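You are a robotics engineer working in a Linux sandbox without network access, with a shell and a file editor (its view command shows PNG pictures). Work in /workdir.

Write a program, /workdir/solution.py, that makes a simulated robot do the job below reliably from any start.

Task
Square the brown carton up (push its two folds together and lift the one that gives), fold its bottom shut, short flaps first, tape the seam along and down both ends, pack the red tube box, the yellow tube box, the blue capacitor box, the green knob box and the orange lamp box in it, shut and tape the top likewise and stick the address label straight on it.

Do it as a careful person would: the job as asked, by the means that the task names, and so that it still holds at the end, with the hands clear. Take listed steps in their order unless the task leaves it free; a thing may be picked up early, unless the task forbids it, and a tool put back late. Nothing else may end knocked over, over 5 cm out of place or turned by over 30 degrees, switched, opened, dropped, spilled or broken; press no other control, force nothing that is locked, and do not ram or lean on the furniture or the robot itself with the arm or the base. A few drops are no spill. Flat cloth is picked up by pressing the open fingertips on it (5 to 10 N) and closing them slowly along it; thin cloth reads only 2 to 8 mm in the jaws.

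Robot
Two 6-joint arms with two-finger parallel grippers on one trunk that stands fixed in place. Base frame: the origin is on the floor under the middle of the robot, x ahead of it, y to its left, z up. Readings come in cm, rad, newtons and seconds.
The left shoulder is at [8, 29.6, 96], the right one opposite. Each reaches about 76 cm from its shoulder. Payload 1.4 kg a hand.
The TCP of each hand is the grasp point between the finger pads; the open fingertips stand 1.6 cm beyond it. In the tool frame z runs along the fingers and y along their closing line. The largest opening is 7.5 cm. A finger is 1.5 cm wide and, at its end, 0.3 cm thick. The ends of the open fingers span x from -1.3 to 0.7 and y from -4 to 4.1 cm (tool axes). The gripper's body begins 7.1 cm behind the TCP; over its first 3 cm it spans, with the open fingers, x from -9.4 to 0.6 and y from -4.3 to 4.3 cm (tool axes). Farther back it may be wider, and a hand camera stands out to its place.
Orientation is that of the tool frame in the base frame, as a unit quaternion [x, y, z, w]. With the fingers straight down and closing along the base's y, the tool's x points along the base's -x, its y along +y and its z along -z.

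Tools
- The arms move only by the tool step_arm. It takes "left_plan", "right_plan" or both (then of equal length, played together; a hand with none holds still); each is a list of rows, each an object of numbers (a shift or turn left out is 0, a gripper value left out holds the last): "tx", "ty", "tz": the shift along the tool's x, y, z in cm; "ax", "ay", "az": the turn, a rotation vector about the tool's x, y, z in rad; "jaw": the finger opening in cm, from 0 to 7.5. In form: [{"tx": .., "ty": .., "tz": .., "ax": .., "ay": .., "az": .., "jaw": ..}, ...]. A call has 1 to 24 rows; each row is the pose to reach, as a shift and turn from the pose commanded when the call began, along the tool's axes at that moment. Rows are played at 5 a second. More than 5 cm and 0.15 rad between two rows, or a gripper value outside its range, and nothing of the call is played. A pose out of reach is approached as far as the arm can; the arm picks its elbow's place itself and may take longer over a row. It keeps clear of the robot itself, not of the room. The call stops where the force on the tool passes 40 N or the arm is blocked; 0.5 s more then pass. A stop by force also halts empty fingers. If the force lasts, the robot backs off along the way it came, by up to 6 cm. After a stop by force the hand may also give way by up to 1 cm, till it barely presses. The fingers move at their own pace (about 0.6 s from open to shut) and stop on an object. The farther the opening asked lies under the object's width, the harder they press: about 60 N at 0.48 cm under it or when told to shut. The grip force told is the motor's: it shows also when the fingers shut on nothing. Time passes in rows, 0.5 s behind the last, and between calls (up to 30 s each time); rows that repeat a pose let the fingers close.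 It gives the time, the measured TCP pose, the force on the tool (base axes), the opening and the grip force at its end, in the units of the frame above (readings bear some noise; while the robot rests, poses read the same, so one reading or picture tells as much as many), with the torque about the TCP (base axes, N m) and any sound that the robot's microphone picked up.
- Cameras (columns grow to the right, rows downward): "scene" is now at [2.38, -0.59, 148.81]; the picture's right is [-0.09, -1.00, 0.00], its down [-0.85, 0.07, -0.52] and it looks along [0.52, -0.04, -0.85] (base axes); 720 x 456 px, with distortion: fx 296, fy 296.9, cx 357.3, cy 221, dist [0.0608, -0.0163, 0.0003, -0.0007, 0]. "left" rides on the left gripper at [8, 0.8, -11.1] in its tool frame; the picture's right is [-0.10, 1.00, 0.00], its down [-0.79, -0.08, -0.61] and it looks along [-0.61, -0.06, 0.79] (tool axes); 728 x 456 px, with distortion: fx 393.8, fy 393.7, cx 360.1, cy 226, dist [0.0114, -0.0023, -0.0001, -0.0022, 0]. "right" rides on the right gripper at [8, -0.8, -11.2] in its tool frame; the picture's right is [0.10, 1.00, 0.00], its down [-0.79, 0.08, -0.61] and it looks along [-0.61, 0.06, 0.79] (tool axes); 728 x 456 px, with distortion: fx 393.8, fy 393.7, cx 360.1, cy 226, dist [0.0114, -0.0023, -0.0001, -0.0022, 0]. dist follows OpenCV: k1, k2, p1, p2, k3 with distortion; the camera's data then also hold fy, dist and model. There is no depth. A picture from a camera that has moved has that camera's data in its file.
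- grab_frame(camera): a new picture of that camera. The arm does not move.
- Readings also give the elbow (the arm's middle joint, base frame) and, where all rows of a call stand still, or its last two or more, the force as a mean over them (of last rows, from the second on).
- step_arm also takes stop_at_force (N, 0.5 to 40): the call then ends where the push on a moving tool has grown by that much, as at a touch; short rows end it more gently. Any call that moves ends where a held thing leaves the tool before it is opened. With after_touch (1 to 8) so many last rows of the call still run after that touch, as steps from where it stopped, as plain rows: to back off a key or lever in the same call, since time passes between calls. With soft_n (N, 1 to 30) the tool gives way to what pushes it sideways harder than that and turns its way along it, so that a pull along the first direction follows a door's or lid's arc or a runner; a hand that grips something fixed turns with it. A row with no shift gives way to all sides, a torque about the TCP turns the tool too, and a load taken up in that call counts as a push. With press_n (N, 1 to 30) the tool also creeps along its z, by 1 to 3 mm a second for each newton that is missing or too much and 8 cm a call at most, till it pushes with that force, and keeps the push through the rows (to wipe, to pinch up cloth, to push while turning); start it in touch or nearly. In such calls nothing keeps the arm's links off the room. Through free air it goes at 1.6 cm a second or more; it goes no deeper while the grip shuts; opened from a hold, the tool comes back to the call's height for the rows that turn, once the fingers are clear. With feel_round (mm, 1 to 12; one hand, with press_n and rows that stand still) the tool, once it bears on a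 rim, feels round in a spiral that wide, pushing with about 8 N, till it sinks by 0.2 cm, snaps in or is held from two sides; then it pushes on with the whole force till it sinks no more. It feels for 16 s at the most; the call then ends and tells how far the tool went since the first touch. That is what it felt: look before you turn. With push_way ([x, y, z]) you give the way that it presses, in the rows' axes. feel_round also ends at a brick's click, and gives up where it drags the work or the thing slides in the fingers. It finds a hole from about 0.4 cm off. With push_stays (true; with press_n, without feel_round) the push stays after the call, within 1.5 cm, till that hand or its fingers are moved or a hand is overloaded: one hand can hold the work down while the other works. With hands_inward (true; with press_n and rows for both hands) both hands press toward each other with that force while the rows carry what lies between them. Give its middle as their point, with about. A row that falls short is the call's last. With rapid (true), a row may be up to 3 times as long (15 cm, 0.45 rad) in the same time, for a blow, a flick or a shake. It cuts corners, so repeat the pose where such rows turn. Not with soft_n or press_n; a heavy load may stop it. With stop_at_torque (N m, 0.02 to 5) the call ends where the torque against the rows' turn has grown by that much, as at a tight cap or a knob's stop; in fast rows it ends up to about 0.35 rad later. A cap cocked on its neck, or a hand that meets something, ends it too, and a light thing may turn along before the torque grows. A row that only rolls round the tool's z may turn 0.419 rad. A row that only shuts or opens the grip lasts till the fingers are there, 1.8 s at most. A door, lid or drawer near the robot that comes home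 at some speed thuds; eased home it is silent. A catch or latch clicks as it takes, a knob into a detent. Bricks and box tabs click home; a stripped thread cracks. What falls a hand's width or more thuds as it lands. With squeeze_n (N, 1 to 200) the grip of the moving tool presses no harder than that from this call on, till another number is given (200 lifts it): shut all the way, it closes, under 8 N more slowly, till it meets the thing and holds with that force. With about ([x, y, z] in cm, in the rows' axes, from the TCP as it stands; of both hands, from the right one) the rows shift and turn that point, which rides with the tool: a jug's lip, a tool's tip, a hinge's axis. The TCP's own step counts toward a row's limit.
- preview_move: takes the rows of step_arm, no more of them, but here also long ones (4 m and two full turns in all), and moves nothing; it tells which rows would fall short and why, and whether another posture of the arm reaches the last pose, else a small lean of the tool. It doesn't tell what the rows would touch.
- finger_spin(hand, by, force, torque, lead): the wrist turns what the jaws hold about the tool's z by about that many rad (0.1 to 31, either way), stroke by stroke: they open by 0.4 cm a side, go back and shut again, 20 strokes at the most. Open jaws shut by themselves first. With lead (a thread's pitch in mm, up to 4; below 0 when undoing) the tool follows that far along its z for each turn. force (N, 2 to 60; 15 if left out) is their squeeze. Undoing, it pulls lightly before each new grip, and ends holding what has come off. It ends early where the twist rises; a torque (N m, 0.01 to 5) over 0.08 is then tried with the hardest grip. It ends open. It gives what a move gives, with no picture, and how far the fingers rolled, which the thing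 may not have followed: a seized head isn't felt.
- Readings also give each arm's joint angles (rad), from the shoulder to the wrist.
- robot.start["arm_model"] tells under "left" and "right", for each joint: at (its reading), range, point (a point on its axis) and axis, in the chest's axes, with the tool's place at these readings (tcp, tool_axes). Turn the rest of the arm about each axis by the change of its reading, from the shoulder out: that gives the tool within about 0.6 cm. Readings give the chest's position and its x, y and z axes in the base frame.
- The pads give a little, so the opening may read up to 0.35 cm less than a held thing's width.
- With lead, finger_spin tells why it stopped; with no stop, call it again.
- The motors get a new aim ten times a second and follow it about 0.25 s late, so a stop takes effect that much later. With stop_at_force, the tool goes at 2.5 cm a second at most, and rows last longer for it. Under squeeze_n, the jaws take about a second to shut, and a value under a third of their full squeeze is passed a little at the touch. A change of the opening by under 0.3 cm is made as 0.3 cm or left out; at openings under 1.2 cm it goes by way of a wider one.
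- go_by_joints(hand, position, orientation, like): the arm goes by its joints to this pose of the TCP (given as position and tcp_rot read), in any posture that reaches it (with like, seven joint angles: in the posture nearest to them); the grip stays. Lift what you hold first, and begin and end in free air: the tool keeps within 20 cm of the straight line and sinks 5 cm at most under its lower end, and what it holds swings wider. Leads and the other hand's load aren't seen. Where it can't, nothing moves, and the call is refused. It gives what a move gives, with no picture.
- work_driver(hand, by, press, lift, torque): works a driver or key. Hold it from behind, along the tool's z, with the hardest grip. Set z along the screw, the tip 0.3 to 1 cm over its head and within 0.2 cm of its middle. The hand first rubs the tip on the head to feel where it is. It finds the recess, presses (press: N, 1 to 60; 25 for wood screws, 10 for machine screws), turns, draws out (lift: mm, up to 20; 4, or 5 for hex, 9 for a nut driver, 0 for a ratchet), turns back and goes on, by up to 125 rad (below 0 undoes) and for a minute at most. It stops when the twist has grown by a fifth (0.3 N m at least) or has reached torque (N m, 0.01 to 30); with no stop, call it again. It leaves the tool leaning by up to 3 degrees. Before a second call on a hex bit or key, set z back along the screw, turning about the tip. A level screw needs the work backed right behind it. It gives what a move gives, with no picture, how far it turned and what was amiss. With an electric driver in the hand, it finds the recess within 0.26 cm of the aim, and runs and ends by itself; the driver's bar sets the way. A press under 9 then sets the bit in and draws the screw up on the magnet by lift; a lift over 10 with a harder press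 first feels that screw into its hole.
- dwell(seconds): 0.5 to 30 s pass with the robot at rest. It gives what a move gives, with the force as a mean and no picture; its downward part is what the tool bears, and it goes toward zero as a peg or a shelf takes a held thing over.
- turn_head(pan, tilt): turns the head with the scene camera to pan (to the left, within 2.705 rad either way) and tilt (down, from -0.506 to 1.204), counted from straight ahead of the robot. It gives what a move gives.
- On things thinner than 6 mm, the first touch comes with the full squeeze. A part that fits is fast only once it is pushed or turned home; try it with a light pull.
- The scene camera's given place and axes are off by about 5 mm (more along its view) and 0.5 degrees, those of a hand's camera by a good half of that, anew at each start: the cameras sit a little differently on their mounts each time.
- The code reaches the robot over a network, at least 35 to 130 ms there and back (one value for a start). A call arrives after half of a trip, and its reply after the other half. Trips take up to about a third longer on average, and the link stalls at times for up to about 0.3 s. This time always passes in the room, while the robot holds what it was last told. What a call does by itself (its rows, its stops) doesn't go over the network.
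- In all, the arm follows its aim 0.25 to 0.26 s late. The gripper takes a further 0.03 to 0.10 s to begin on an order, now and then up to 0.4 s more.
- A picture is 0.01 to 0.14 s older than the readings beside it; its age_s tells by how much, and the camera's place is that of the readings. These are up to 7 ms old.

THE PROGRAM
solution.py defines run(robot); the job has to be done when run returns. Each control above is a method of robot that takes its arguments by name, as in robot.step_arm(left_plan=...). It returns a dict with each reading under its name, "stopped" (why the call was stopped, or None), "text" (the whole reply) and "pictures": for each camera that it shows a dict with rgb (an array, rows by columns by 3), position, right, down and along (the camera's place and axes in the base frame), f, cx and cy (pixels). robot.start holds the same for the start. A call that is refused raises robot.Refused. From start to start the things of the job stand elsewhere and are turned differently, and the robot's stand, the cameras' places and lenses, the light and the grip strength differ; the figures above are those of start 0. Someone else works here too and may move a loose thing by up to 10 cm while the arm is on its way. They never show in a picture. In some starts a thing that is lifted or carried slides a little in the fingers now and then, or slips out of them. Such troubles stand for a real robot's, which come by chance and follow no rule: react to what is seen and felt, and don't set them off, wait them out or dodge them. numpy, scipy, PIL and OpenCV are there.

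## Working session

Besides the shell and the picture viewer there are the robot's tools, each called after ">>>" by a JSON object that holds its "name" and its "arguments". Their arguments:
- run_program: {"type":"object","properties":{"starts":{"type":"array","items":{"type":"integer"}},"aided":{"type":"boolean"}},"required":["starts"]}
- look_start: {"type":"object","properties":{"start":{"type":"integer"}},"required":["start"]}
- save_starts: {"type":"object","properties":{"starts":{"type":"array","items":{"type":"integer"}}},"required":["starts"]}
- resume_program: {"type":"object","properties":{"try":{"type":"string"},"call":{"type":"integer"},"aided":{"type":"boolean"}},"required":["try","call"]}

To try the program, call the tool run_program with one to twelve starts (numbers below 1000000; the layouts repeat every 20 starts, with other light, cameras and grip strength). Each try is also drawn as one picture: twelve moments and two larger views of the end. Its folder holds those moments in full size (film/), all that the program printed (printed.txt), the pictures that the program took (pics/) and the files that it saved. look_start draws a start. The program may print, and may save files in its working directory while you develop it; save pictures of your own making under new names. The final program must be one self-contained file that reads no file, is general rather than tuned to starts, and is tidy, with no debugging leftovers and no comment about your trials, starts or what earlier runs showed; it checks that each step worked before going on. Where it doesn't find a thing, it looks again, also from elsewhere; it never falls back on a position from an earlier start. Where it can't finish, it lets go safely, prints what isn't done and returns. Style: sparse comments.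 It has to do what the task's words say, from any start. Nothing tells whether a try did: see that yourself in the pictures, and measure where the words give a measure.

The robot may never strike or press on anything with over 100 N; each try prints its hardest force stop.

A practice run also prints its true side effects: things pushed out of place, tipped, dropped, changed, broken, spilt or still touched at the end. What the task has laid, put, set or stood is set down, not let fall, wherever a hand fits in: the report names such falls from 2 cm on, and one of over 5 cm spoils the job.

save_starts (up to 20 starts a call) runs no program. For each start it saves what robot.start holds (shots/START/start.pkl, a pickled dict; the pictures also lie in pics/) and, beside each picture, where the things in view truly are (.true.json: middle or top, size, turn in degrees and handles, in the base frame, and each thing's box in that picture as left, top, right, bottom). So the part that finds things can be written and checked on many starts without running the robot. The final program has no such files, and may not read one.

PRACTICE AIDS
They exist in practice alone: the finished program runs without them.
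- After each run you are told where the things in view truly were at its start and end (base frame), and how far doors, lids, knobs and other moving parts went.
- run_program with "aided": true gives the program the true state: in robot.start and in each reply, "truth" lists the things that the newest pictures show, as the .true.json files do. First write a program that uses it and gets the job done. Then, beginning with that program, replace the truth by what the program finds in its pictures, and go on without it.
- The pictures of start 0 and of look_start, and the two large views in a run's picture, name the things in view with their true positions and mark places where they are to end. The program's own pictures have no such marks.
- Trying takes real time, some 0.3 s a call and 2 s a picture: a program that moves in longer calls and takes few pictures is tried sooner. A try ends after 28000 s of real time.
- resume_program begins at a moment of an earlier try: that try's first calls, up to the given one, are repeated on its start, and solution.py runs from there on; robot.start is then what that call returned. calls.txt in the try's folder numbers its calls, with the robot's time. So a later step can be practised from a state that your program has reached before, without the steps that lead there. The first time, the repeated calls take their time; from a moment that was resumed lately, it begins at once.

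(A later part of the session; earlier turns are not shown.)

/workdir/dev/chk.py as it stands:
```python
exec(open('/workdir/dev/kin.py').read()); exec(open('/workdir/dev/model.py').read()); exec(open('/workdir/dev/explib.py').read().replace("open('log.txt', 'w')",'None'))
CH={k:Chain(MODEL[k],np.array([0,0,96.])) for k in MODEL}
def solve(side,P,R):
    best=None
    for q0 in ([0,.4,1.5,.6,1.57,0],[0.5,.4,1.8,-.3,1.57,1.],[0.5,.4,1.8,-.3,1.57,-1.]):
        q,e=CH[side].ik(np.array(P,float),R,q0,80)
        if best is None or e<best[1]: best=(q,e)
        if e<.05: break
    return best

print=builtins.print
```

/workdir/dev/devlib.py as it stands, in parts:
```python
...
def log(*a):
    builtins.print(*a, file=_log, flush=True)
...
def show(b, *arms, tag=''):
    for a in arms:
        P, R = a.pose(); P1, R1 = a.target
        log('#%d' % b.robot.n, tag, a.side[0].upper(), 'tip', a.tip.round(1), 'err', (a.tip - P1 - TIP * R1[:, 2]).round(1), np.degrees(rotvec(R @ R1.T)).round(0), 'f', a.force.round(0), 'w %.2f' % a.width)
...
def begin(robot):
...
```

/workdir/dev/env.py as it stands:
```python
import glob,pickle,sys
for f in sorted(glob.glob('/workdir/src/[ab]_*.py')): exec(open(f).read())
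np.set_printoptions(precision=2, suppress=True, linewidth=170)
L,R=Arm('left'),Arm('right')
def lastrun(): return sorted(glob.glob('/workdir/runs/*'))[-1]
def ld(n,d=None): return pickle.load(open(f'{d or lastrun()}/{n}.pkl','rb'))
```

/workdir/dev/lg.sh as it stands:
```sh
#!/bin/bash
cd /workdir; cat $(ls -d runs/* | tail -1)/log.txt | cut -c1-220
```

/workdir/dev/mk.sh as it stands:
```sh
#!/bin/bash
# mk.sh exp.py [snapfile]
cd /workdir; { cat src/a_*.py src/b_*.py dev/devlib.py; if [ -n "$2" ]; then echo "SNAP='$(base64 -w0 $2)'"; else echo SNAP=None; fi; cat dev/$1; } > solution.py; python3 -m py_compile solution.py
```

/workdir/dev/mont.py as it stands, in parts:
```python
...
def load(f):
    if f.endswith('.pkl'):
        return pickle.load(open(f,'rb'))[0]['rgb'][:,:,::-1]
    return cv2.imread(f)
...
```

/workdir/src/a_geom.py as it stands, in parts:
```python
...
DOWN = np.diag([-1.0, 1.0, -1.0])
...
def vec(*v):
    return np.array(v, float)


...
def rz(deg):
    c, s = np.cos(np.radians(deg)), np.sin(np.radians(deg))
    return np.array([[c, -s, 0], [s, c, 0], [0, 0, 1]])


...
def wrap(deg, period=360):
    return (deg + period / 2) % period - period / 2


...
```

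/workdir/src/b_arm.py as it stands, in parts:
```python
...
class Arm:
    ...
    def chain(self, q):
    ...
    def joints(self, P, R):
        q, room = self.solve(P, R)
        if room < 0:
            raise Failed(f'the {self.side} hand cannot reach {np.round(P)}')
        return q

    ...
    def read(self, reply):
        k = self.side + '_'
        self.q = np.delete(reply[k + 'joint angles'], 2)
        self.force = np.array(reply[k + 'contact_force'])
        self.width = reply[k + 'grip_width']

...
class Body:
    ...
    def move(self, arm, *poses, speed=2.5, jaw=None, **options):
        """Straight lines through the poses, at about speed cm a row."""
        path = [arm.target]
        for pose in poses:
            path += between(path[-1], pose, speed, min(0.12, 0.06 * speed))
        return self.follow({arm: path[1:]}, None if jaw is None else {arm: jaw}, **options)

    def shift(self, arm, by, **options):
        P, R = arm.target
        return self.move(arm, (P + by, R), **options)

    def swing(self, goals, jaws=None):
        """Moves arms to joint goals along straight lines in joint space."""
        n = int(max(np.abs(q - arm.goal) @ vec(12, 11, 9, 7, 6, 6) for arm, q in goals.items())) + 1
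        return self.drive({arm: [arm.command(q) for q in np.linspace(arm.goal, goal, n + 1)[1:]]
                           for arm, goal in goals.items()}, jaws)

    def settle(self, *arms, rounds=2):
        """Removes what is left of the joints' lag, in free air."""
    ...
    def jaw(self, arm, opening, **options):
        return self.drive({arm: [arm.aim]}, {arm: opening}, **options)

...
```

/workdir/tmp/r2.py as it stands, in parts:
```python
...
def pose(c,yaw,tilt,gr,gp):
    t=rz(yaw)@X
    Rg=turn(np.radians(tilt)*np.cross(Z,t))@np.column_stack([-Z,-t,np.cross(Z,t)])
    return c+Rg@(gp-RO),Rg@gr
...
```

View /workdir/tmp/m.png

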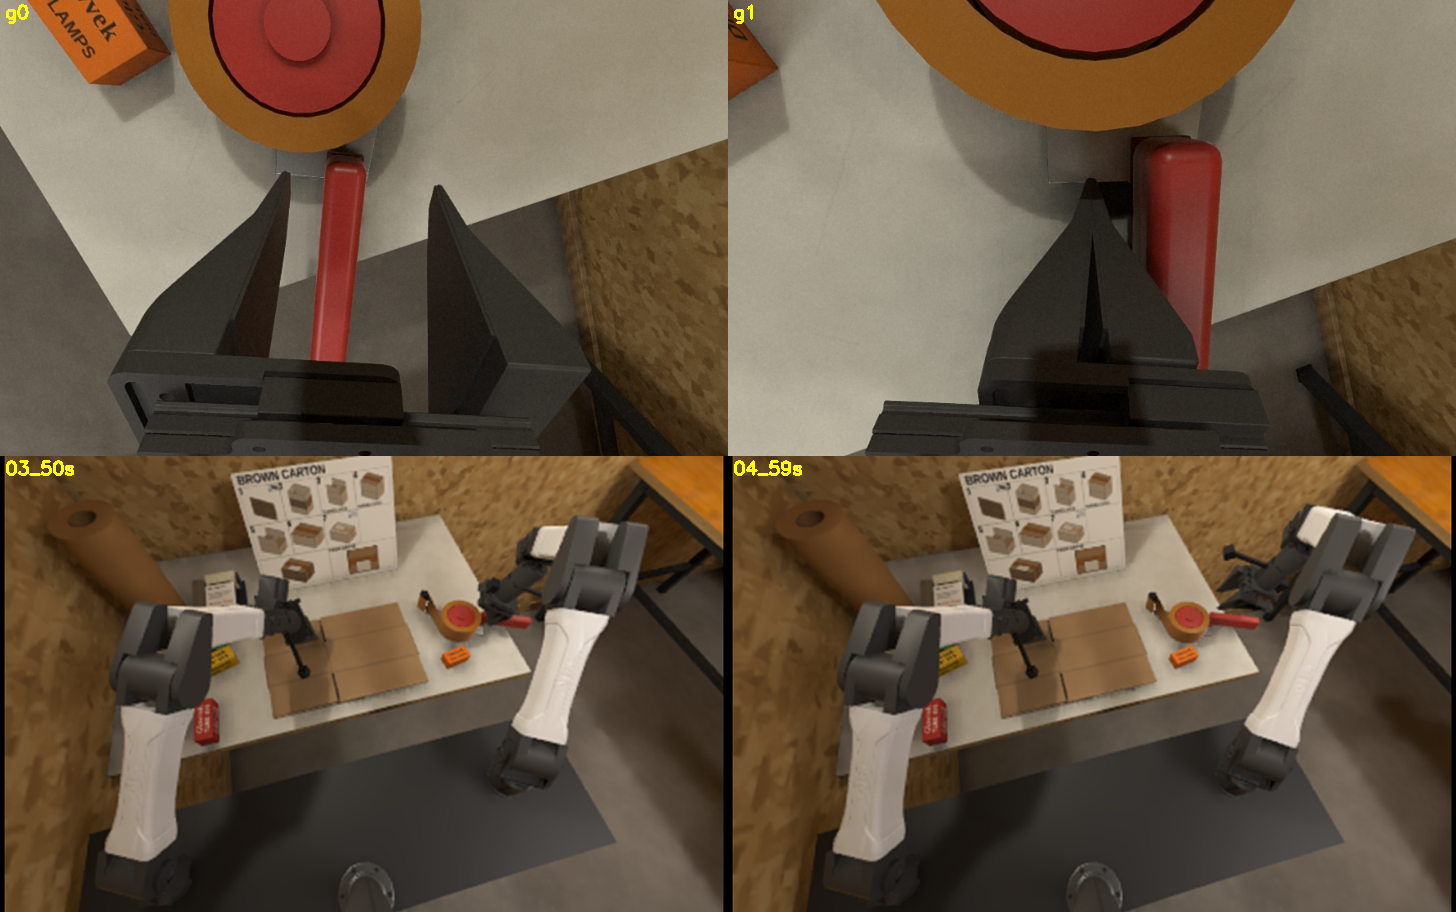

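```bash
cd /workdir; cat dev/vis.py | head -60; cat > tmp/t1.py <<'E'
exec(open('dev/env.py').read())
for n in ('g0','g1'):
    p,tr,arms=ld(n)
    q,off,w=arms['right']; R.offset=off
    P,Q=R.pose(q); P0,Q0=R.chain(q)[:2]
    print(n,np.degrees(q),P,w, 'read',P0)
    g=[t for t in (tr['things'] if isinstance(tr,dict) else tr) if 'gun' in t['name']]; print(g)
    C=np.column_stack([p['right'],p['down'],p['along']]); c=np.array(p['position'])
    Cl=Q0.T@C; cl=Q0.T@(c-P0); print(cl)
    C=Q@Cl; c=P+Q@cl
    G=np.array(g[0]['centre']); GR=rz(g[0]['yaw'])
    for nm,pt in (('roll top',(4,1,2.9)),('handle start',(-1.3,-1.7,1.5)),('handle mid',(-8,-1.7,1.5))):
        v=C.T@(G+GR@pt-c); print(nm,v[:2]/v[2]*p['f']+[p['cx'],p['cy']])
E
python3 tmp/t1.py
```

```text
exec(open('/workdir/dev/chk.py').read())
import cv2, glob
def proj(p,P):
    P=np.atleast_2d(P)-p['position']
    c=np.stack([P@p['right'],P@p['down'],P@p['along']],1)
    K=np.array([[p['f'],0,p['cx']],[0,p['fy'],p['cy']],[0,0,1]])
    return cv2.projectPoints(c,np.zeros(3),np.zeros(3),K,np.array(p['dist'],float))[0][:,0]
def ray(p,u,v):
    K=np.array([[p['f'],0,p['cx']],[0,p['fy'],p['cy']],[0,0,1]])
    x,y=cv2.undistortPoints(np.array([[[u,v]]],float),K,p['dist'])[0,0]
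    return p['right']*x+p['down']*y+p['along']
def hit(p,u,v,z):
    d=ray(p,u,v); return p['position']+d*(z-p['position'][2])/d[2]
def ortho(p,O,A,B,ra,rb,s=20,grid=True,gain=1.0):
    a=np.arange(ra[0],ra[1],1/s); b=np.arange(rb[1],rb[0],-1/s)
    G=np.array(O)+a[None,:,None]*np.array(A)+b[:,None,None]*np.array(B)
    uv=proj(p,G.reshape(-1,3)).reshape(len(b),len(a),2).astype(np.float32)
    im=cv2.remap(np.ascontiguousarray(p['rgb'][:,:,::-1]),uv[...,0],uv[...,1],cv2.INTER_CUBIC)
    im=(255*(im/255.)**(1/gain)).astype(np.uint8)
    if grid:
        for x in range(int(np.ceil(ra[0]/2)*2),int(ra[1]),2):
            for y in range(int(np.ceil(rb[0]/2)*2),int(rb[1]),2):
                cv2.circle(im,(int((x-ra[0])*s),int((rb[1]-y)*s)),3 if x%10==0 and y%10==0 else 1,(0,0,255) if x==0 and y==0 else (255,255,0),-1)
    return im
def lastrun(): return sorted(glob.glob('/workdir/runs/*'))[-1]
def ld(n,d=None): return pickle.load(open(f'{d or lastrun()}/{n}.pkl','rb'))
g0 [-36.73  49.5   69.1   62.62  69.79  70.82] [ 47.22 -49.35  84.73] 5.48 read [ 47.49 -48.9   85.13]
[{'name': 'red tape gun', 'centre': [47.4, -45.0, 76.9], 'size': [30.7, 12.5, 5.8], 'yaw': 66.0, 'tilt': 0, 'foot_top_z': [74.0, 79.8], 'handles': [[45.1, -54.3, 76.9]]}]
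[  8.07  -0.66 -11.29]
roll top [305.09 -18.69]
handle start [358.03 120.9 ]
handle mid [346.67 249.43]
g1 [-35.7   59.3   75.    46.18  67.9   72.59] [ 48.13 -48.41  74.95] 0.0 read [ 48.42 -47.96  75.42]
[{'name': 'red tape gun', 'centre': [51.4, -43.5, 76.9], 'size': [30.7, 12.5, 5.8], 'yaw': 72.0, 'tilt': 0, 'foot_top_z': [74.0, 79.8], 'handles': [[50.1, -52.9, 76.9]]}]
[  8.05  -0.78 -11.29]
roll top [ 406.27 -282.69]
handle start [502.97  68.99]
handle mid [483.05 315.77]
```

```bash
cd /workdir; cat >> dev/env.py <<'E'
def things(tr): return {t['name']:t for t in (tr['things'] if isinstance(tr,dict) else tr)}
def truecam(d,side):
    p,tr,arms=d
    if side=='scene': return np.array(p['position']),np.column_stack([p['right'],p['down'],p['along']])
    A=L if side=='left' else R
    q,off,w=arms[side]; A.offset=off
    P,Q=A.pose(q); P0,Q0=A.chain(q)[:2]
    C=np.column_stack([p['right'],p['down'],p['along']]); c=np.array(p['position'])
    return P+Q@Q0.T@(c-P0), Q@Q0.T@C
def projd(d,side,pts):
    c,C=truecam(d,side); p=d[0]
    K=np.array([[p['f'],0,p['cx']],[0,p['fy'],p['cy']],[0,0,1]])
    return cv2.projectPoints((np.atleast_2d(pts)-c)@C,np.zeros(3),np.zeros(3),K,np.array(p['dist'],float))[0][:,0]
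def poly(im,d,side,pts,col=(0,255,0),closed=True):
    pts=np.array(pts,float); 
    if closed: pts=np.vstack([pts,pts[:1]])
    pts=np.vstack([np.linspace(a,b,8) for a,b in zip(pts,pts[1:])])
    c,C=truecam(d,side); v=(pts-c)@C; ok=(v[:,2]>1)&(np.abs(v[:,0]/v[:,2])<1.6)&(np.abs(v[:,1]/v[:,2])<1.2)
    if ok.sum()>1: cv2.polylines(im,[np.int32(projd(d,side,pts[ok])*16)],False,col,1,cv2.LINE_AA,4)
def bgr(d): return np.ascontiguousarray(d[0]['rgb'][:,:,::-1])
E
cat > tmp/t1.py <<'E'
exec(open('dev/env.py').read())
ims=[]
for n in ('g0','g1'):
    d=ld(n); T=things(d[1]); im=bgr(d)
    for k,t in T.items():
        if k.endswith('box'):
            s=np.array(t['size'])/2
            poly(im,d,'right',[t['centre']+rz(t['yaw'])@(s*[a,b,1]) for a,b in((1,1),(1,-1),(-1,-1),(-1,1))])
    g=T['red tape gun']; G=np.array(g['centre']); GR=rz(g['yaw'])
    poly(im,d,'right',[G+GR@(4+5.25*np.cos(a),1+5.25*np.sin(a),2.4) for a in np.linspace(0,6.28,30)])
    poly(im,d,'right',[G+GR@v for v in ((-1.3,-0.6,1.5),(-1.3,-2.8,1.5),(-15.35,-2.8,1.5),(-15.35,-0.6,1.5))])
    ims.append(im)
cv2.imwrite('tmp/m.png',np.hstack(ims))
E
python3 tmp/t1.py
```

```text
(no output)
```

View /workdir/tmp/m.png

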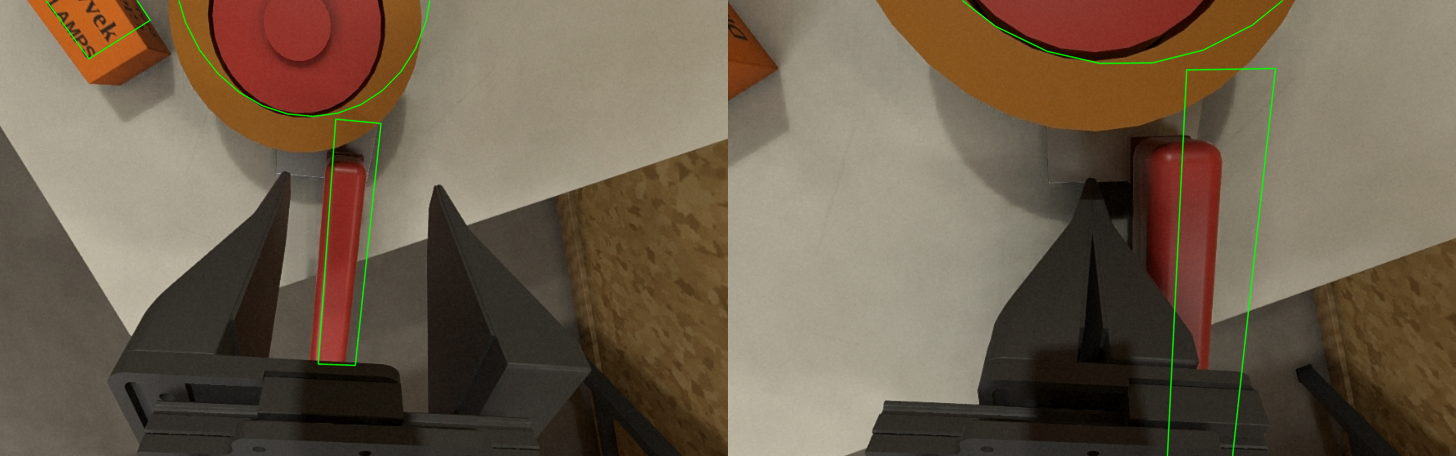

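```bash
cd /workdir; cat dev/e9.py; cat dev/fit2.py; cat dev/fit3.py; ls runs/009_start10
```

```text
def run(robot):
    b = begin(robot); L, R = b.arms
    Q = ry(-12) @ DOWN
    if not SNAP:
        b.swing({L: L.joints(*tip([49, 12.5, 86], Q)), R: R.joints(*tip([40, -30, 90], Q))}, {L: 0, R: 0})
        for x in (49, 36.5):
            b.move(L, tip([x, 12.2, 84], Q), tip([x, 12.2, 76], Q), tip([x, 26, 76], Q), tip([x, 25, 84], Q))
        b.move(L, tip([40, 25, 92], Q), jaw=7.5)
        b.move(R, tip([47, -10, 82], Q), jaw=7.5); b.move(R, tip([47, -10, 74.3], Q), speed=1); show(b, R)
        b.move(R, tip([42, -5, 74.3], Q), speed=1); show(b, R)
        b.move(R, tip([42, -5, 82], Q), tip([38, -28, 90], Q), jaw=0); b.jaw(L, 0)
        pic(b, 'scene', 's0'); angles(b)
        snap(b, 'clear', truth=b.robot.truth)
    else:
        b.robot.truth = b.extra['truth']
    O, W = cframe(b)
    A, C = O + W @ [0, 12, 0], O + W @ [0, -29, 0]
    RL, RR = rx(-35) @ ry(-10) @ DOWN, rx(38) @ ry(-10) @ DOWN
    b.swing({L: L.joints(*tip(A + [0, 1.5, 8], RL)), R: R.joints(*tip(C + [0, -1.5, 8], RR))})
    b.move(L, tip(A + [0, 1.5, 1.5], RL)); b.move(R, tip(C + [0, -1.5, 1.5], RR)); b.settle(L, R); show(b, L, R)
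    for a in (L, R):
        for i in range(2):
            b.shift(a, vec(0, 0, -1), speed=0.4); show(b, a, tag='down')
    zl, zr = L.tip[2], R.tip[2]
    b.move(L, tip([A[0], A[1] + 0.2, zl - 0.3], RL), speed=0.4); show(b, L)
    b.move(R, tip([C[0], C[1] - 1.5, zr + 0.6], RR), speed=0.4); b.settle(R); show(b, R)
    b.move(R, tip([C[0], C[1], zr + 0.6], RR), speed=0.4); show(b, L, R)
    pic(b, 'left', 'l1'); pic(b, 'right', 'r1'); angles(b)
    ramp(b, {L: [0, -6, -6], R: [0, 6, 0]}); show(b, L, R, tag='6N')
    b.shift(R, vec(0, 0, 2), speed=0.4); show(b, L, R); pic(b, 'right', 'r6'); pic(b, 'scene', 's6'); angles(b)
    for F in (12, 18, 24):
        ramp(b, {L: [0, -F, -F * 0.6], R: [0, F, 0]}); show(b, L, R, tag='%dN' % F); pic(b, 'right', 'r%d' % F); pic(b, 'left', 'l%d' % F); pic(b, 'scene'); angles(b)
        if b.robot.truth['brown carton left wall']['now'] > 4: break
    b.shift(R, vec(0, 0, -2), speed=0.4)
    ramp(b, {L: [0, 0, 0], R: [0, 0, 0]}); L.load = R.load = None
    b.shift(L, vec(0, 2, 8)); b.shift(R, vec(0, -2, 8)); pic(b, 'scene', 's9'); angles(b)
exec(open('/workdir/dev/vis.py').read())
from scipy.ndimage import map_coordinates, gaussian_filter
from scipy.optimize import least_squares
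cx,cy=49,-0.7
def seg(a,b,inward,kind,n=16):
    a,b=np.array(a,float),np.array(b,float)
    return [(a+(b-a)*t,unit(b-a),np.array(inward,float),kind) for t in (np.arange(n)+.5)/n]
M=[]
M+=seg([cx-13,cy+12,74.7],[cx+13,cy+12,74.7],[0,-1,0],0)
M+=seg([cx-13,cy-29,75.3],[cx+13,cy-29,75.3],[0,1,0],0)
for s in (1,-1):
    M+=seg([cx+s*13.55,cy+11.5,74.35],[cx+s*13.55,cy-4.5,74.35],[-s,0,0],0,10)
    M+=seg([cx+s*13.55,cy-5.5,75.3],[cx+s*13.55,cy-28.5,75.3],[-s,0,0],0,14)
    M+=seg([cx+s*5.5,cy-5,75.3],[cx+s*13,cy-5,75.3],[0,1,0],1,8)
PT=np.array([m[0] for m in M]); TG=np.array([m[1] for m in M]); IN=np.array([m[2] for m in M]); KD=np.array([m[3] for m in M])
def moved(p,x):
    Q=Rot.from_rotvec(x[3:]).as_matrix()
    q=dict(p); q['position']=np.array(p['position'])+x[:3]
    for k in('right','down','along'): q[k]=Q@np.array(p[k])
    return q
def fmask(recs):
    st=np.array([r[7]['rgb'].astype(np.float32).mean(2) for r in recs])
    m=(np.percentile(st,60,axis=0)<np.percentile(st,60,axis=0)[:150].mean()*0.55)
    return cv2.dilate(m.astype(np.uint8),np.ones((9,9)))
def fit(p,mask,tcp):
    im=gaussian_filter(p['rgb'].astype(np.float32),(0.8,0.8,0))
    lum=im.mean(2); br=(im[...,0]-im[...,2])/(im.sum(2)+30)
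    def score(x):
        q=moved(p,x); a=proj(q,PT+IN*0.7); b=proj(q,PT-IN*0.7)
        ok=((PT-q['position'])@q['along']>5)&(a.min(1)>2)&(b.min(1)>2)&(a[:,0]<725)&(b[:,0]<725)&(a[:,1]<453)&(b[:,1]<453)&(KD==0)
        a,b=a[ok].astype(int),b[ok].astype(int)
        v=(mask[a[:,1],a[:,0]]==0)&(mask[b[:,1],b[:,0]]==0)
        return np.clip(br[a[v,1],a[v,0]]-br[b[v,1],b[v,0]],-.08,.08).sum()
    rng=np.random.default_rng(0)
    cand=[]
    for _ in range(1500):
        w=rng.normal(0,0.05,3); t=rng.normal(0,0.4,3)
        x=np.r_[t+np.cross(w,p['position']-tcp),w]; cand.append((score(x),x))
    cand.sort(key=lambda c:-c[0]); x=cand[0][1]
    for rad in (16,10,6,4,4):
        q=moved(p,x); u=proj(q,PT); t=proj(q,PT+TG*0.1)-u; n=np.c_[-t[:,1],t[:,0]]; n/=np.linalg.norm(n,axis=1)[:,None]
        n*=np.sign(((proj(q,PT+IN*0.1)-u)*n).sum(1))[:,None]
        s=np.arange(-rad-4,rad+4.1,.5)
        G=u[:,None]+s[None,:,None]*n[:,None]
        ok=((PT-q['position'])@q['along']>5)&(G.min((1,2))>1)&(G[...,0].max(1)<726)&(G[...,1].max(1)<454)
        ok&=map_coordinates(mask,[G[...,1],G[...,0]],order=0).max(1)==0
        B=map_coordinates(br,[G[...,1],G[...,0]],order=1); Lm=map_coordinates(lum,[G[...,1],G[...,0]],order=1)
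        rb=(B*Lm)
        d=(rb[:,10:-6]-rb[:,6:-10])
        dk=-(Lm[:,8:-8]*2-Lm[:,:-16]-Lm[:,16:])/Lm.mean(1)[:,None]*10
        d=np.where(KD[:,None]==0,d,dk); i=d.argmax(1); ok&=d.max(1)>3
        tgt=u+s[8:-8][i][:,None]*n
        def res(x):
            return np.r_[((proj(moved(p,x),PT[ok])-tgt[ok])*n[ok]).sum(1),x[:3]*0.1,x[3:]*2]
        r=least_squares(res,x,loss='soft_l1',f_scale=1.0); x=r.x
    cov=np.linalg.inv(r.jac.T@r.jac)
    return x,ok.sum(),np.median(np.abs(r.fun[:-6])),cov
if __name__=='__main__':
  out={}
  for st in (10,30,50):
    rec=pickle.load(open(f'runs/009_start{st}/rec.pkl','rb'))[:-1]
    out[st]=[]
    for side in('left','right'):
        rs=[r for r in rec if r[0]==side]; mask=fmask(rs); ims=[]
        for r in rs:
            p=r[7]; x,n,e,sd=fit(p,mask,r[3])
            dp=x[:3]+np.cross(x[3:],r[3]-p['position'])
            out[st].append((side,r[1],r[2],r[3],r[4],x,n,e,sd,dp,np.array(p['position'])))
            im=np.ascontiguousarray(p['rgb'][:,:,::-1]).copy()
            for u in proj(moved(p,x),PT):
                if abs(u).max()<2000: cv2.circle(im,tuple(int(v) for v in u),4,(0,0,255),-1)
            ims.append(cv2.resize(im,(291,182),interpolation=cv2.INTER_AREA))
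        cv2.imwrite(f'tmp/f{st}{side}.png',np.vstack([np.hstack(ims[i:i+5]) for i in range(0,25,5)]))
  pickle.dump(out,open('dev/cal.pkl','wb'))
exec(open('/workdir/dev/vis.py').read())
from scipy.optimize import least_squares
out=pickle.load(open('dev/cal.pkl','rb'))
def gt(ch,q):
    P,R,pts,axs=ch.fk(q,True)
    coms=[(1,(pts[1]+pts[2])/2,1.4),(2,(pts[2]+pts[3])/2,1.0),(3,(pts[3]+pts[4])/2,.45),(4,pts[5],.35),(5,P-11*R[:,2]-2*R[:,0],.75)]
    t=np.zeros(6)
    for k,c,m in coms:
        for i in range(k+1): t[i]+=np.dot(np.cross(c-pts[i],[0,0,-9.81*m]),axs[i])/100
    return t
for st in (10,30,50):
  rec=pickle.load(open(f'runs/009_start{st}/rec.pkl','rb'))[:-1]
  for side in('left','right'):
    ch=CH[side]
    D=[o for o in out[st] if o[0]==side and o[6]>25 and o[7]<1.6]
    G=[gt(ch,o[2]) for o in D]
    Ws=[np.linalg.cholesky(np.linalg.inv(o[8]*16+np.diag([.01]*3+[1e-5]*3))).T for o in D]
    Js=[ch.jac(o[2])[2] for o in D]
    def res(w,mode,raw=False):
        r=[];rr=[]
        for o,g,W,J in zip(D,G,Ws,Js):
            dq=w[:6].copy()
            if 'g' in mode: dq+=w[18:24]*g
            if 'b' in mode: dq+=w[24:30]*np.tanh(g/0.15)
            if 'd' in mode: dq+=w[30:36]*np.sign(o[1]-o[2])
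            tw=J@dq; R=o[4]
            if 't' in mode: tw=tw+np.r_[R@w[6:9],R@w[9:12]]
            if 'w' in mode: tw=tw+np.r_[w[12:15]+np.cross(w[15:18],o[3]-[45,0,80]),w[15:18]]
            pred=np.r_[tw[:3]+np.cross(tw[3:],o[10]-o[3]),tw[3:]]
            e=o[5]-pred; r.append(W@e); rr.append(np.r_[e[:3]+np.cross(e[3:],o[3]-o[10]),np.degrees(e[3:])])
        if raw: return np.array(rr)
        pr=np.r_[[1/.05]*6,[1/.5]*3,[1/.05]*3,[1/.5]*3,[1/.03]*3,[1/.004]*3,[1/.03]*3,[1/.02]*6,[1/.01]*6]
        return np.r_[np.concatenate(r),w*pr]
    for mode in ('','t','tw','tg','tgb','tgbd','twgbd'):
        r=least_squares(res,np.zeros(36),args=(mode,),loss='soft_l1'); w=r.x
        rr=res(w,mode,True)
        print(st,side[0],len(D),mode.ljust(6),'cost %.0f'%r.cost,'med',np.median(np.abs(rr),0),'off',np.degrees(w[:6]).round(1),*(['t',w[6:9].round(1),np.degrees(w[9:12]).round(1)] if mode=='t' else []))
    print('     t',w[6:9].round(1),np.degrees(w[9:12]).round(1),'w',w[12:15].round(1),np.degrees(w[15:18]).round(1),'g',np.degrees(w[18:24]).round(2),'b',np.degrees(w[24:30]).round(1),'d',np.degrees(w[30:]).round(1))
calls.txt
film
film.png
log.txt
pics
printed.txt
rec.pkl
solution.py
```

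```bash
cd /workdir; tail -45 runs/009_start10/solution.py; python3 - <<'E'
import pickle,numpy as np
np.set_printoptions(precision=0,suppress=True,linewidth=150)
rec=pickle.load(open('runs/009_start10/rec.pkl','rb'))[:-1]
for side in ('left','right'):
    q=np.degrees([r[2] for r in rec if r[0]==side]); print(side,q.min(0),q.max(0))
E
```

```text
def rz(d): return rot(Z, np.radians(d))
def ry(d): return rot(Y, np.radians(d))
def rx(d): return rot(X, np.radians(d))


def angles(b):
    t = b.truth()
    c = t.get('brown carton')
    s = ' '.join('%s=%.1f' % (''.join(w[0] for w in n.split()[2:]), x['now']) for n, x in sorted(t.items()) if 'now' in x)
    print('   CARTON', c and (c['centre'], c['yaw'], c['tilt']), s)


def tip(P, R):
    return np.array(P, float) - 1.6 * R[:, 2], R
def run(robot):
    b = Bot(robot)
    L, R = b.L, b.R
    rng = np.random.default_rng(1)
    rec = []
    home = np.array([0.0, 0.1, 1.6, 1.2, 1.57, 0])
    for a in (L, R):
        b.jgo(a, *a.chain.fk(home))
    for a in (L, R):
        g = 1 if a is L else -1
        qs = []
        while len(qs) < 26:
            tgt = np.array([49, -9, 75]) + rng.uniform(-1, 1, 3) * [6, 10, 0]
            al = unit([rng.uniform(-0.2, 1.5), rng.uniform(-1.3, 0.6) * g, -1])
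            P, Q = cam_pose(a.side, tgt, al, rng.uniform(26, 40), rz(rng.uniform(-100, 100)) @ Y)
            q, e = a.chain.ik(P, Q, home, 60)
            lim = a.chain.lim
            if e < 0.1 and P[2] > 84 and 28 < P[0] < 58 and P[1] * g > -12 and q[2] > 0.7 and np.all(q > lim[:, 0] + 0.15) and np.all(q < lim[:, 1] - 0.15) and abs(q[4] - 1.57) < 1:
                qs.append(q)
        q = home
        while qs:
            i = int(np.argmin([np.abs(x - q).sum() for x in qs]))
            q = qs.pop(i)
            b.jmove(a, q, dq=0.12)
            p = b.pic(a.side)
            rec.append((a.side, q, a.q.copy(), a.p.copy(), a.r.copy(), a.f.copy(), a.m.copy(), p))
        b.jmove(a, home)
    rec.append(b.pic('scene'))
    pickle.dump(rec, open('rec.pkl', 'wb'))
left [ 16.   7.  64. -56.  35. -41.] [ 68.  49. 148.  69. 135. 105.]
right [ -1.  -7.  55.  -8.  42. -67.] [ 63.  51. 156.  75. 134. 106.]
```

```bash
cd /workdir; ls runs/016_start10/*.pkl runs/015_start10/*.pkl runs/014_start10/*.pkl runs/010_start10/*.pkl | tr '\n' ' '; cat dev/e13.py | head -30; cat > tmp/t1.py <<'E'
exec(open('dev/env.py').read())
ims=[]
for f in sys.argv[1:]:
    d=pickle.load(open(f,'rb')); T=things(d[1]); im=bgr(d)
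    print(f,np.degrees(d[2]['right'][0]),d[0].get('age_s'))
    for k,t in T.items():
        if k.endswith('box'):
            s=np.array(t['size'])/2
            poly(im,d,'right',[t['centre']+rz(t['yaw'])@(s*[a,b,1]) for a,b in((1,1),(1,-1),(-1,-1),(-1,1))])
    g=T.get('red tape gun')
    if g:
      G=np.array(g['centre']); GR=rz(g['yaw'])
      poly(im,d,'right',[G+GR@(4+5.25*np.cos(a),1+5.25*np.sin(a),2.4) for a in np.linspace(0,6.28,30)])
      poly(im,d,'right',[G+GR@v for v in ((-1.3,-0.6,1.5),(-1.3,-2.8,1.5),(-15.35,-2.8,1.5),(-15.35,-0.6,1.5))])
    ims.append(im)
cv2.imwrite('tmp/m.png',np.hstack(ims))
E
python3 tmp/t1.py runs/016_start10/g0.pkl runs/017_start10/g0.pkl
```

```text
runs/010_start10/l0.pkl runs/010_start10/l1.pkl runs/010_start10/r0.pkl runs/010_start10/r1.pkl runs/010_start10/r12.pkl runs/010_start10/r18.pkl runs/010_start10/r24.pkl runs/010_start10/s6.pkl runs/010_start10/s9.pkl runs/014_start10/b0.pkl runs/014_start10/s110.pkl runs/014_start10/s130.pkl runs/014_start10/s150.pkl runs/014_start10/s50.pkl runs/014_start10/s70.pkl runs/014_start10/s85.pkl runs/014_start10/s90.pkl runs/014_start10/snap_free.pkl runs/014_start10/snap_sq90.pkl runs/015_start10/s-10.pkl runs/015_start10/s-11.pkl runs/015_start10/s110.pkl runs/015_start10/s130.pkl runs/015_start10/s150.pkl runs/015_start10/s30.pkl runs/015_start10/s60.pkl runs/015_start10/s90.pkl runs/016_start10/g0.pkl runs/016_start10/g1.pkl runs/016_start10/g2.pkl def run(robot):
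    b = begin(robot); L, R = b.arms
    H = vec(42.25, 7, 91.35)
    def pose(f, r=5.0):
        s, c = np.sin(np.radians(f)), np.cos(np.radians(f))
        p = H + r * vec(-c, 0, -s) + 0.7 * vec(-s, 0, c)
        return tip(p, rz(-25) @ ry(-np.interp(f, [0, 135], [35, 75])) @ rz(-90) @ DOWN)
    b.swing({L: L.joints(*tip(H + [-5, 0, 6], pose(0)[1]))})
    def go(f0, f1):
        b.follow({L: [pose(f) for f in np.linspace(f0, f1, int(abs(f1 - f0) / 6) + 2)]})
        pic(b, 'scene', 's%d' % f1); t = dict(b.robot.seen)
        if 'brown carton back bottom flap' not in t: pic(b, 'left'); t = b.robot.seen
        log('aim', f1, 'flap', t.get('brown carton back bottom flap', {}).get('now'), 't', L.force.round(0))
    b.move(L, pose(-10))
    for pk in (30, 60, 90):
        go(-10, pk); go(pk, -10)
    go(-10, 90); b.robot.dwell(seconds=25); go(90, -10); b.robot.dwell(seconds=20); go(-10, -11)
    for pk in (110, 130, 150):
        go(-10, pk); angles(b); go(pk, -10)
    angles(b)
runs/016_start10/g0.pkl [-26.3   34.78 117.63  -8.08  66.41 -33.98] 0.033
runs/017_start10/g0.pkl [-36.73  49.5   69.1   62.62  69.79  70.82] 0.035
```

View /workdir/tmp/m.png

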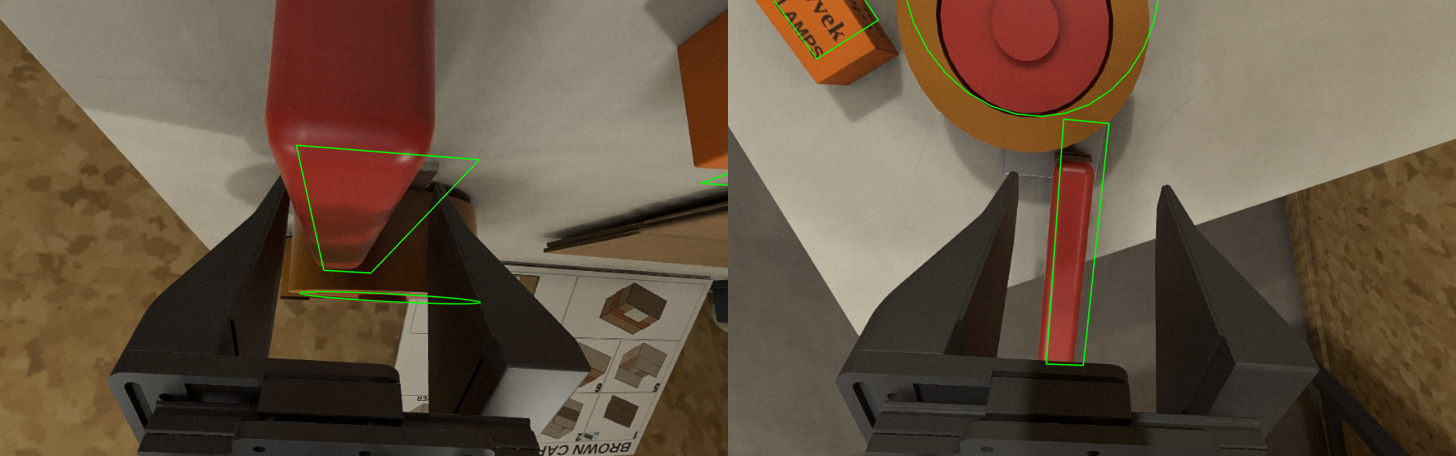

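```bash
cd /workdir; cat > dev/e15.py <<'E'
def run(robot):
    b = begin(robot); L, R = b.arms
    rng = np.random.default_rng(3); rec = []
    T = b.extra['truth']
    for a, name in ((R, 'orange lamp box'), (L, 'red tube box')):
        t = T[name]; yaw = wrap(t['yaw'] + 90, 180)
        Q = rz(yaw) @ DOWN; P = vec(*t['centre']) + [0, 0, 0.7]
        b.swing({a: a.joints(P + 9 * Z, Q)}, {a: 7.5}); b.settle(a)
        b.move(a, (P, Q), speed=1); b.jaw(a, 0, squeeze_n=15); b.jaw(a, 0); show(b, a); b.shift(a, 12 * Z); a.trim *= 0
        o = L if a is R else R
        b.swing({o: vec(-0.7, 0, 1.6, 1.2, 1.57, 0)})
        base = np.radians([0, 5, 80, 60, 90, 0])
        qs = []
        for j, (lo, hi) in enumerate(((-40, 55), (-20, 30), (50, 105), (-75, 85), (25, 155), (-112, 112))):
            for v in list(np.linspace(lo, hi, 6)) + list(np.linspace(hi, lo, 6))[1:-1:2]:
                q = base.copy(); q[j] = np.radians(v)
                if a is L and j == 0 and v < -15: continue
                qs.append((j, q))
        rs = []
        while len(rs) < 36:
            q = np.radians(rng.uniform([-40 if a is R else -10, -15, 45, -70, 35, -110], [55, 60, 140, 85, 145, 110]))
            P, Q = a.pose(q)
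            if 86 < P[2] < 105 and 28 < P[0] < 58 and Q[2, 2] < 0.1 and (P + Q @ [9, 0, -12])[2] > 86 and P[1] < 32: rs.append(q)
        q = base
        while rs:
            q = rs.pop(int(np.argmin([np.abs(x - q).sum() for x in rs]))); qs.append((9, q))
        for j, q in qs:
            if a.pose(q)[0][0] > 62 and a.pose(q)[0][2] < 108: log('skip', j, np.degrees(q)); continue
            if b.swing({a: q}): continue
            b.robot.grab_frame(camera=a.side)
            rec.append((a.side, j, q, a.q.copy(), a.force.copy(), a.width, b.robot.seen.get(name)))
        b.swing({a: base})
        pickle.dump(rec, open('rec.pkl', 'wb'))
E
dev/mk.sh e15.py runs/011_start10/snap_clear.pkl
```

```text
(no output)
```

>>> {"name": "resume_program", "arguments": {"try": "011_start10", "call": 13, "aided": true}}

```text
start 10: the program ran to its end; ended at 548 s after 360 calls; force stops 0; side effects: order red is still touched; order orange is still touched; picture: runs/018_start10/film.png
truly, at the start (base frame, cm): brown carton middle [49.0, -0.7, 74.2], turned -90.0 degrees; red tube box middle [36.5, 17.1, 76.0], turned -71.0 degrees; brown carton inside top [44.5, -0.7, 82.8], turned -90.0 degrees; yellow tube box middle [49.8, 18.7, 76.0], turned -156.0 degrees; blue capacitor box middle [56.7, 34.2, 75.5], turned 75.0 degrees; green knob box middle [59.4, 24.4, 75.6], turned -100.0 degrees; orange lamp box middle [38.5, -36.7, 75.5], turned -170.0 degrees; address label middle [68.5, 20.8, 81.5], turned -90.0 degrees; brown carton back bottom flap middle [39.6, -17.7, 75.2], turned to 0.0 degrees (shut 90.0, open 0.0); brown carton front bottom flap middle [39.6, -0.7, 74.2], turned to 0.0 degrees (shut 90.0, open 0.0); brown carton left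 bottom flap middle [40.0, 2.8, 74.9], turned to 0.0 degrees (shut 90.0, open 0.0); brown carton back wall middle [49.0, -17.7, 75.2], turned to 178.0 degrees (shut 90.0, open 0.0); brown carton left wall middle [49.0, 2.8, 74.9], turned to 2.0 degrees (shut 90.0, open 0.0); brown carton back top flap middle [58.4, -17.7, 75.2], turned to 0.0 degrees (shut 90.0, open 0.0); brown carton left top flap middle [58.0, 2.8, 74.9], turned to 0.0 degrees (shut 90.0, open 0.0); brown carton front top flap middle [58.4, -0.7, 74.2], turned to 0.0 degrees (shut 90.0, open 0.0)
truly, at the end (base frame, cm): brown carton middle [47.2, 1.4, 74.2], turned -90.0 degrees; red tube box middle [45.1, 30.4, 106.2], turned -89.0 degrees; brown carton inside top [42.8, 1.3, 82.8], turned -90.0 degrees; yellow tube box middle [52.5, 25.0, 76.0], turned -161.0 degrees; blue capacitor box middle [56.7, 34.2, 75.5], turned 75.0 degrees; green knob box middle [59.4, 24.4, 75.6], turned -100.0 degrees; orange lamp box middle [29.6, -48.7, 100.3], turned -137.0 degrees; address label middle [68.5, 20.8, 81.5], turned -90.0 degrees; roll of packing paper middle [74.0, 38.8, 89.0], turned -90.0 degrees; red tape gun middle [53.4, -43.3, 76.9], turned 10.0 degrees; brown carton left wall middle [47.2, 4.9, 74.9], turned to 2.0 degrees (shut 90.0, open 0.0); brown carton left bottom flap middle [38.2, 4.8, 74.9], turned to 0.0 degrees (shut 90.0, open 0.0); brown carton back bottom flap middle [37.9, -15.7, 75.2], turned to 0.0 degrees (shut 90.0, open 0.0); brown carton left top flap middle [56.2, 4.9, 74.9], turned to 0.0 degrees (shut 90.0, open 0.0); label feeder middle [73.4, 20.8, 77.7], turned -90.0 degrees
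truly, parts that move: brown carton back bottom flap turns from 90 (shut) to 0 (open) degrees: 0 at the start, 0 to 0 on the way, 0 at the end; brown carton front bottom flap turns from 90 (shut) to 0 (open) degrees: 0 at the start, 0 to 0 on the way, 0 at the end; brown carton left bottom flap turns from 90 (shut) to 0 (open) degrees: 0 at the start, 0 to 0 on the way, 0 at the end; brown carton back wall turns from 90 (shut) to 0 (open) degrees: 178 at the start, 178 to 178 on the way, 178 at the end; brown carton left wall turns from 90 (shut) to 0 (open) degrees: 2 at the start, 2 to 2 on the way, 2 at the end; brown carton back top flap turns from 90 (shut) to 0 (open) degrees: 0 at the start, 0 to 0 on the way, 0 at the end; brown carton left top flap turns from 90 (shut) to 0 (open) degrees: 0 at the start, 0 to 0 on the way, 0 at the end; brown carton front top flap turns from 90 (shut) to 0 (open) degrees: 0 at the start, 0 to 0 on the way, 0 at the end
```

```bash
cd /workdir; dev/lg.sh | head; cat > tmp/t2.py <<'E'
exec(open('dev/env.py').read())
rec=pickle.load(open('runs/018_start10/rec.pkl','rb'))
for A in (R,L):
    print(A.side)
    for side,j,qc,q,f,w,t in rec:
        if side!=A.side or j==9: continue
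        if t is None: print(j,'none'); continue
        P,Q=A.chain(q)[:2]; e=np.array(t['centre'])-P
        e1=rz(-np.degrees(q[0])*A.sign)@e
        print(j,np.degrees(q).round(0),'armframe',e1.round(1),'tool',(Q.T@e).round(1),t['yaw'],t['tilt'],w)
E
python3 tmp/t2.py | head -60
```

```text
#19  R tip [ 38.7 -36.7  74.6] err [0.2 0.  0. ] [ 1. -1.  1.] f [0. 1. 5.] w 3.40
#21 STOP step_arm stopped in row 16 (left hand): the arm was blocked (forearm on something outside); the commanded pose is now the measured one
#203  L tip [36.8 27.6 75. ] err [ 0.2 -0.2 -0.1] [-0. -0.  1.] f [0. 2. 5.] w 3.92
right
0 [-39.   6.  81.  60.  92.   0.] armframe [ 0.8  0.6 -1.2] tool [-0.   0.6  1.4] -136.0 32 3.4
0 [-20.   6.  81.  60.  92.  -0.] armframe [ 0.8  0.2 -1. ] tool [-0.1  0.3  1.3] -117.0 32 3.4
0 [-2.  6. 81. 60. 92. -0.] armframe [ 0.7  0.  -1. ] tool [-0.   0.   1.2] -98.0 32 3.4
0 [17.  6. 81. 60. 91. -0.] armframe [ 0.6 -0.2 -1. ] tool [ 0.  -0.2  1.2] -80.0 32 3.4
0 [36.  6. 80. 60. 91. -0.] armframe [ 0.4 -0.3 -1.1] tool [ 0.3 -0.3  1.2] -60.0 33 3.4
0 [54.  6. 79. 60. 90. -0.] armframe [ 0.2 -0.3 -1.2] tool [ 0.5 -0.3  1.1] -41.0 33 3.4
0 [35.  6. 80. 60. 90. -1.] armframe [ 0.4 -0.2 -1. ] tool [ 0.2 -0.2  1.1] -60.0 33 3.4
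0 [-2.  5. 81. 60. 91. -1.] armframe [ 0.7  0.1 -1. ] tool [-0.   0.1  1.2] -97.0 33 3.4
1 [  0. -21.  79.  61.  92.  -1.] armframe [ 0.9 -0.1 -0.8] tool [ 0.2 -0.1  1.2] -95.0 59 3.4
1 [ 0. -8. 80. 61. 91. -1.] armframe [ 0.8 -0.1 -0.9] tool [ 0.1 -0.   1.2] -95.0 46 3.4
1 [ 0.  2. 81. 60. 91. -1.] armframe [ 0.7 -0.1 -1.4] tool [ 0.2 -0.   1.6] -95.0 35 3.4
1 [ 0. 12. 81. 60. 91. -1.] armframe [ 0.6 -0.1 -1.3] tool [ 0.1 -0.1  1.4] -95.0 25 3.4
1 [ 0. 22. 81. 60. 91. -1.] armframe [ 0.4 -0.  -1.3] tool [-0.  -0.   1.4] -95.0 15 3.4
1 [ 0. 32. 81. 60. 91. -1.] armframe [ 0.3 -0.  -1.3] tool [-0.1 -0.   1.3] -95.0 5 3.4
1 [ 0. 20. 81. 60. 91. -1.] armframe [ 0.5 -0.  -1.3] tool [0.  0.  1.4] -95.0 17 3.4
1 [ 0.  0. 80. 61. 91. -1.] armframe [ 0.7  0.  -1.3] tool [0.3 0.  1.5] -95.0 37 3.4
2 [ 0.  6. 51. 61. 91. -1.] armframe [ 1.2 -0.  -1.1] tool [0.4 0.  1.6] -94.0 60 3.4
2 [ 0.  7. 62. 61. 91. -1.] armframe [ 1.   0.  -1.2] tool [0.3 0.  1.5] -95.0 49 3.4
2 [ 0.  7. 73. 61. 91. -1.] armframe [ 0.8  0.  -1.2] tool [0.2 0.  1.4] -95.0 38 3.4
2 [ 0.  7. 84. 61. 91. -1.] armframe [ 0.6 -0.  -1.3] tool [0.1 0.  1.4] -95.0 27 3.4
2 [ 0.  7. 95. 61. 91. -1.] armframe [ 0.4 -0.  -1.2] tool [-0.1 -0.   1.3] -95.0 16 3.4
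2 [  0.   7. 106.  61.  91.  -1.] armframe [ 0.2 -0.  -1.3] tool [-0.1  0.   1.3] -95.0 5 3.4
2 [ 0.  7. 95. 61. 91. -1.] armframe [ 0.4 -0.1 -1.2] tool [-0.  -0.1  1.3] -95.0 15 3.4
2 [ 0.  7. 74. 61. 91. -1.] armframe [ 0.7 -0.1 -1.3] tool [ 0.3 -0.   1.5] -95.0 36 3.4
3 [  0.   7.  81. -74.  91.  -2.] armframe [ 1.  -0.1  0.9] tool [ 0.8 -0.   1.2] -86.0 165 3.4
3 [  0.   7.  81. -45.  91.  -2.] armframe [ 1.8 -0.1  0.2] tool [ 1.2 -0.   1.3] -88.0 134 3.4
3 [  0.   7.  81. -12.  91.  -1.] armframe [ 1.7 -0.1 -0.7] tool [ 1.1 -0.   1.5] -91.0 101 3.4
3 [ 0.  7. 81. 19. 91. -1.] armframe [ 1.2 -0.1 -1.3] tool [ 0.8 -0.   1.6] -93.0 69 3.4
3 [ 0.  7. 81. 52. 91. -1.] armframe [ 0.6 -0.  -1.4] tool [0.4 0.  1.5] -95.0 37 3.4
3 [ 0.  7. 81. 83. 91. -1.] armframe [ 0.  -0.1 -1.3] tool [ 0.2 -0.   1.3] -95.0 6 3.4
3 [ 0.  7. 81. 54. 91. -1.] armframe [ 1.   0.  -1.2] tool [-0.1  0.1  1.6] -95.0 36 3.4
3 [ 0.  7. 81. -9. 91. -1.] armframe [ 1.8 -0.  -0.4] tool [0.7 0.1 1.7] -91.0 99 3.4
4 [ 0.  7. 82. 58. 26. -0.] armframe [ 0.5  0.9 -0.4] tool [-0.2 -0.2  1.1] -50.0 67 3.4
4 [ 0.  7. 82. 60. 51. -1.] armframe [ 0.6  0.5 -0.9] tool [-0.1 -0.3  1.2] -73.0 47 3.4
4 [ 0.  7. 82. 60. 77. -1.] armframe [ 0.7  0.1 -1.3] tool [ 0.1 -0.3  1.4] -88.0 31 3.4
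4 [  0.   7.  81.  60. 103.  -1.] armframe [ 0.6 -0.4 -1.4] tool [ 0.2 -0.   1.5] -101.0 32 3.4
4 [  0.   7.  81.  61. 129.  -1.] armframe [ 0.7 -0.8 -1.1] tool [-0.   0.1  1.5] -116.0 47 3.4
4 [  0.   7.  81.  61. 154.  -0.] armframe [ 0.8 -1.1 -0.8] tool [-0.3  0.4  1.5] -140.0 68 3.4
4 [  0.   7.  81.  61. 129.  -1.] armframe [ 0.7 -0.7 -1.1] tool [-0.1  0.3  1.5] -116.0 47 3.4
4 [ 0.  7. 82. 60. 78. -1.] armframe [ 0.6  0.2 -1.2] tool [ 0.1 -0.1  1.4] -88.0 31 3.4
5 [   0.    7.   82.   60.   91. -110.] armframe [ 0.1 -0.3 -1.8] tool [-0.   0.9  1.6] 17.0 30 3.4
5 [  0.   7.  82.  60.  91. -67.] armframe [ 0.2  0.  -1.6] tool [0.2 0.6 1.5] -32.0 29 3.4
5 [  0.   7.  82.  60.  91. -23.] armframe [ 0.5  0.1 -1.4] tool [0.3 0.2 1.4] -76.0 29 3.4
5 [ 0.  7. 82. 60. 91. 22.] armframe [ 0.8 -0.1 -1.3] tool [ 0.  -0.1  1.5] -115.0 29 3.4
5 [ 0.  7. 82. 60. 91. 67.] armframe [ 0.8 -0.5 -1.3] tool [-0.4 -0.1  1.5] -160.0 29 3.4
5 [  0.   7.  82.  60.  91. 112.] armframe [ 0.8 -0.8 -1.5] tool [-0.8  0.2  1.7] 149.0 29 3.4
5 [ 0.  7. 82. 60. 91. 68.] armframe [ 1.1 -0.5 -1.8] tool [-0.4 -0.2  2.1] -161.0 29 3.4
5 [  0.   7.  82.  61.  91. -21.] armframe [ 0.8  0.1 -1.8] tool [0.2 0.2 1.9] -76.0 30 3.4
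left
0 [-2.  4. 81. 59. 91. -0.] armframe [ 0.1 -0.1 -0.2] tool [ 0.  -0.1  0.2] -87.0 40 3.92
0 [17.  4. 81. 59. 91. -1.] armframe [ 0.2 -0.3 -0.1] tool [-0.1 -0.3  0.3] -107.0 40 3.92
0 [36.  3. 80. 59. 91. -1.] armframe [ 0.6 -0.6 -0.1] tool [-0.4 -0.6  0.5] -125.0 41 3.92
0 [54.  3. 80. 59. 91. -1.] armframe [ 1.  -0.9 -0.2] tool [-0.7 -0.9  0.8] -145.0 41 3.92
0 [35.  4. 79. 59. 91. -1.] armframe [ 0.6 -0.7 -0.1] tool [-0.4 -0.7  0.5] -125.0 41 3.92
0 [-2.  5. 78. 59. 92. -0.] armframe [ 0.1  0.1 -0.1] tool [-0.   0.1  0.1] -86.0 41 3.92
1 [ -0. -22.  80.  57.  92.  -1.] armframe [-0.1  0.3  0.6] tool [-0.5  0.3 -0.3] -87.0 68 3.92
1 [ 0. -9. 80. 58. 92. -1.] armframe [0.1 0.1 0.3] tool [-0.3  0.1 -0.1] -88.0 55 3.92
1 [ 0.  1. 79. 59. 92. -0.] armframe [0.1 0.1 0. ] tool [-0.1  0.1  0.1] -88.0 45 3.92
1 [ 0. 11. 79. 59. 92. -0.] armframe [ 0.1 -0.  -0.3] tool [ 0.1 -0.   0.3] -89.0 35 3.92Exception ignored on flushing sys.stdout:
BrokenPipeError: [Errno 32] Broken pipe
```

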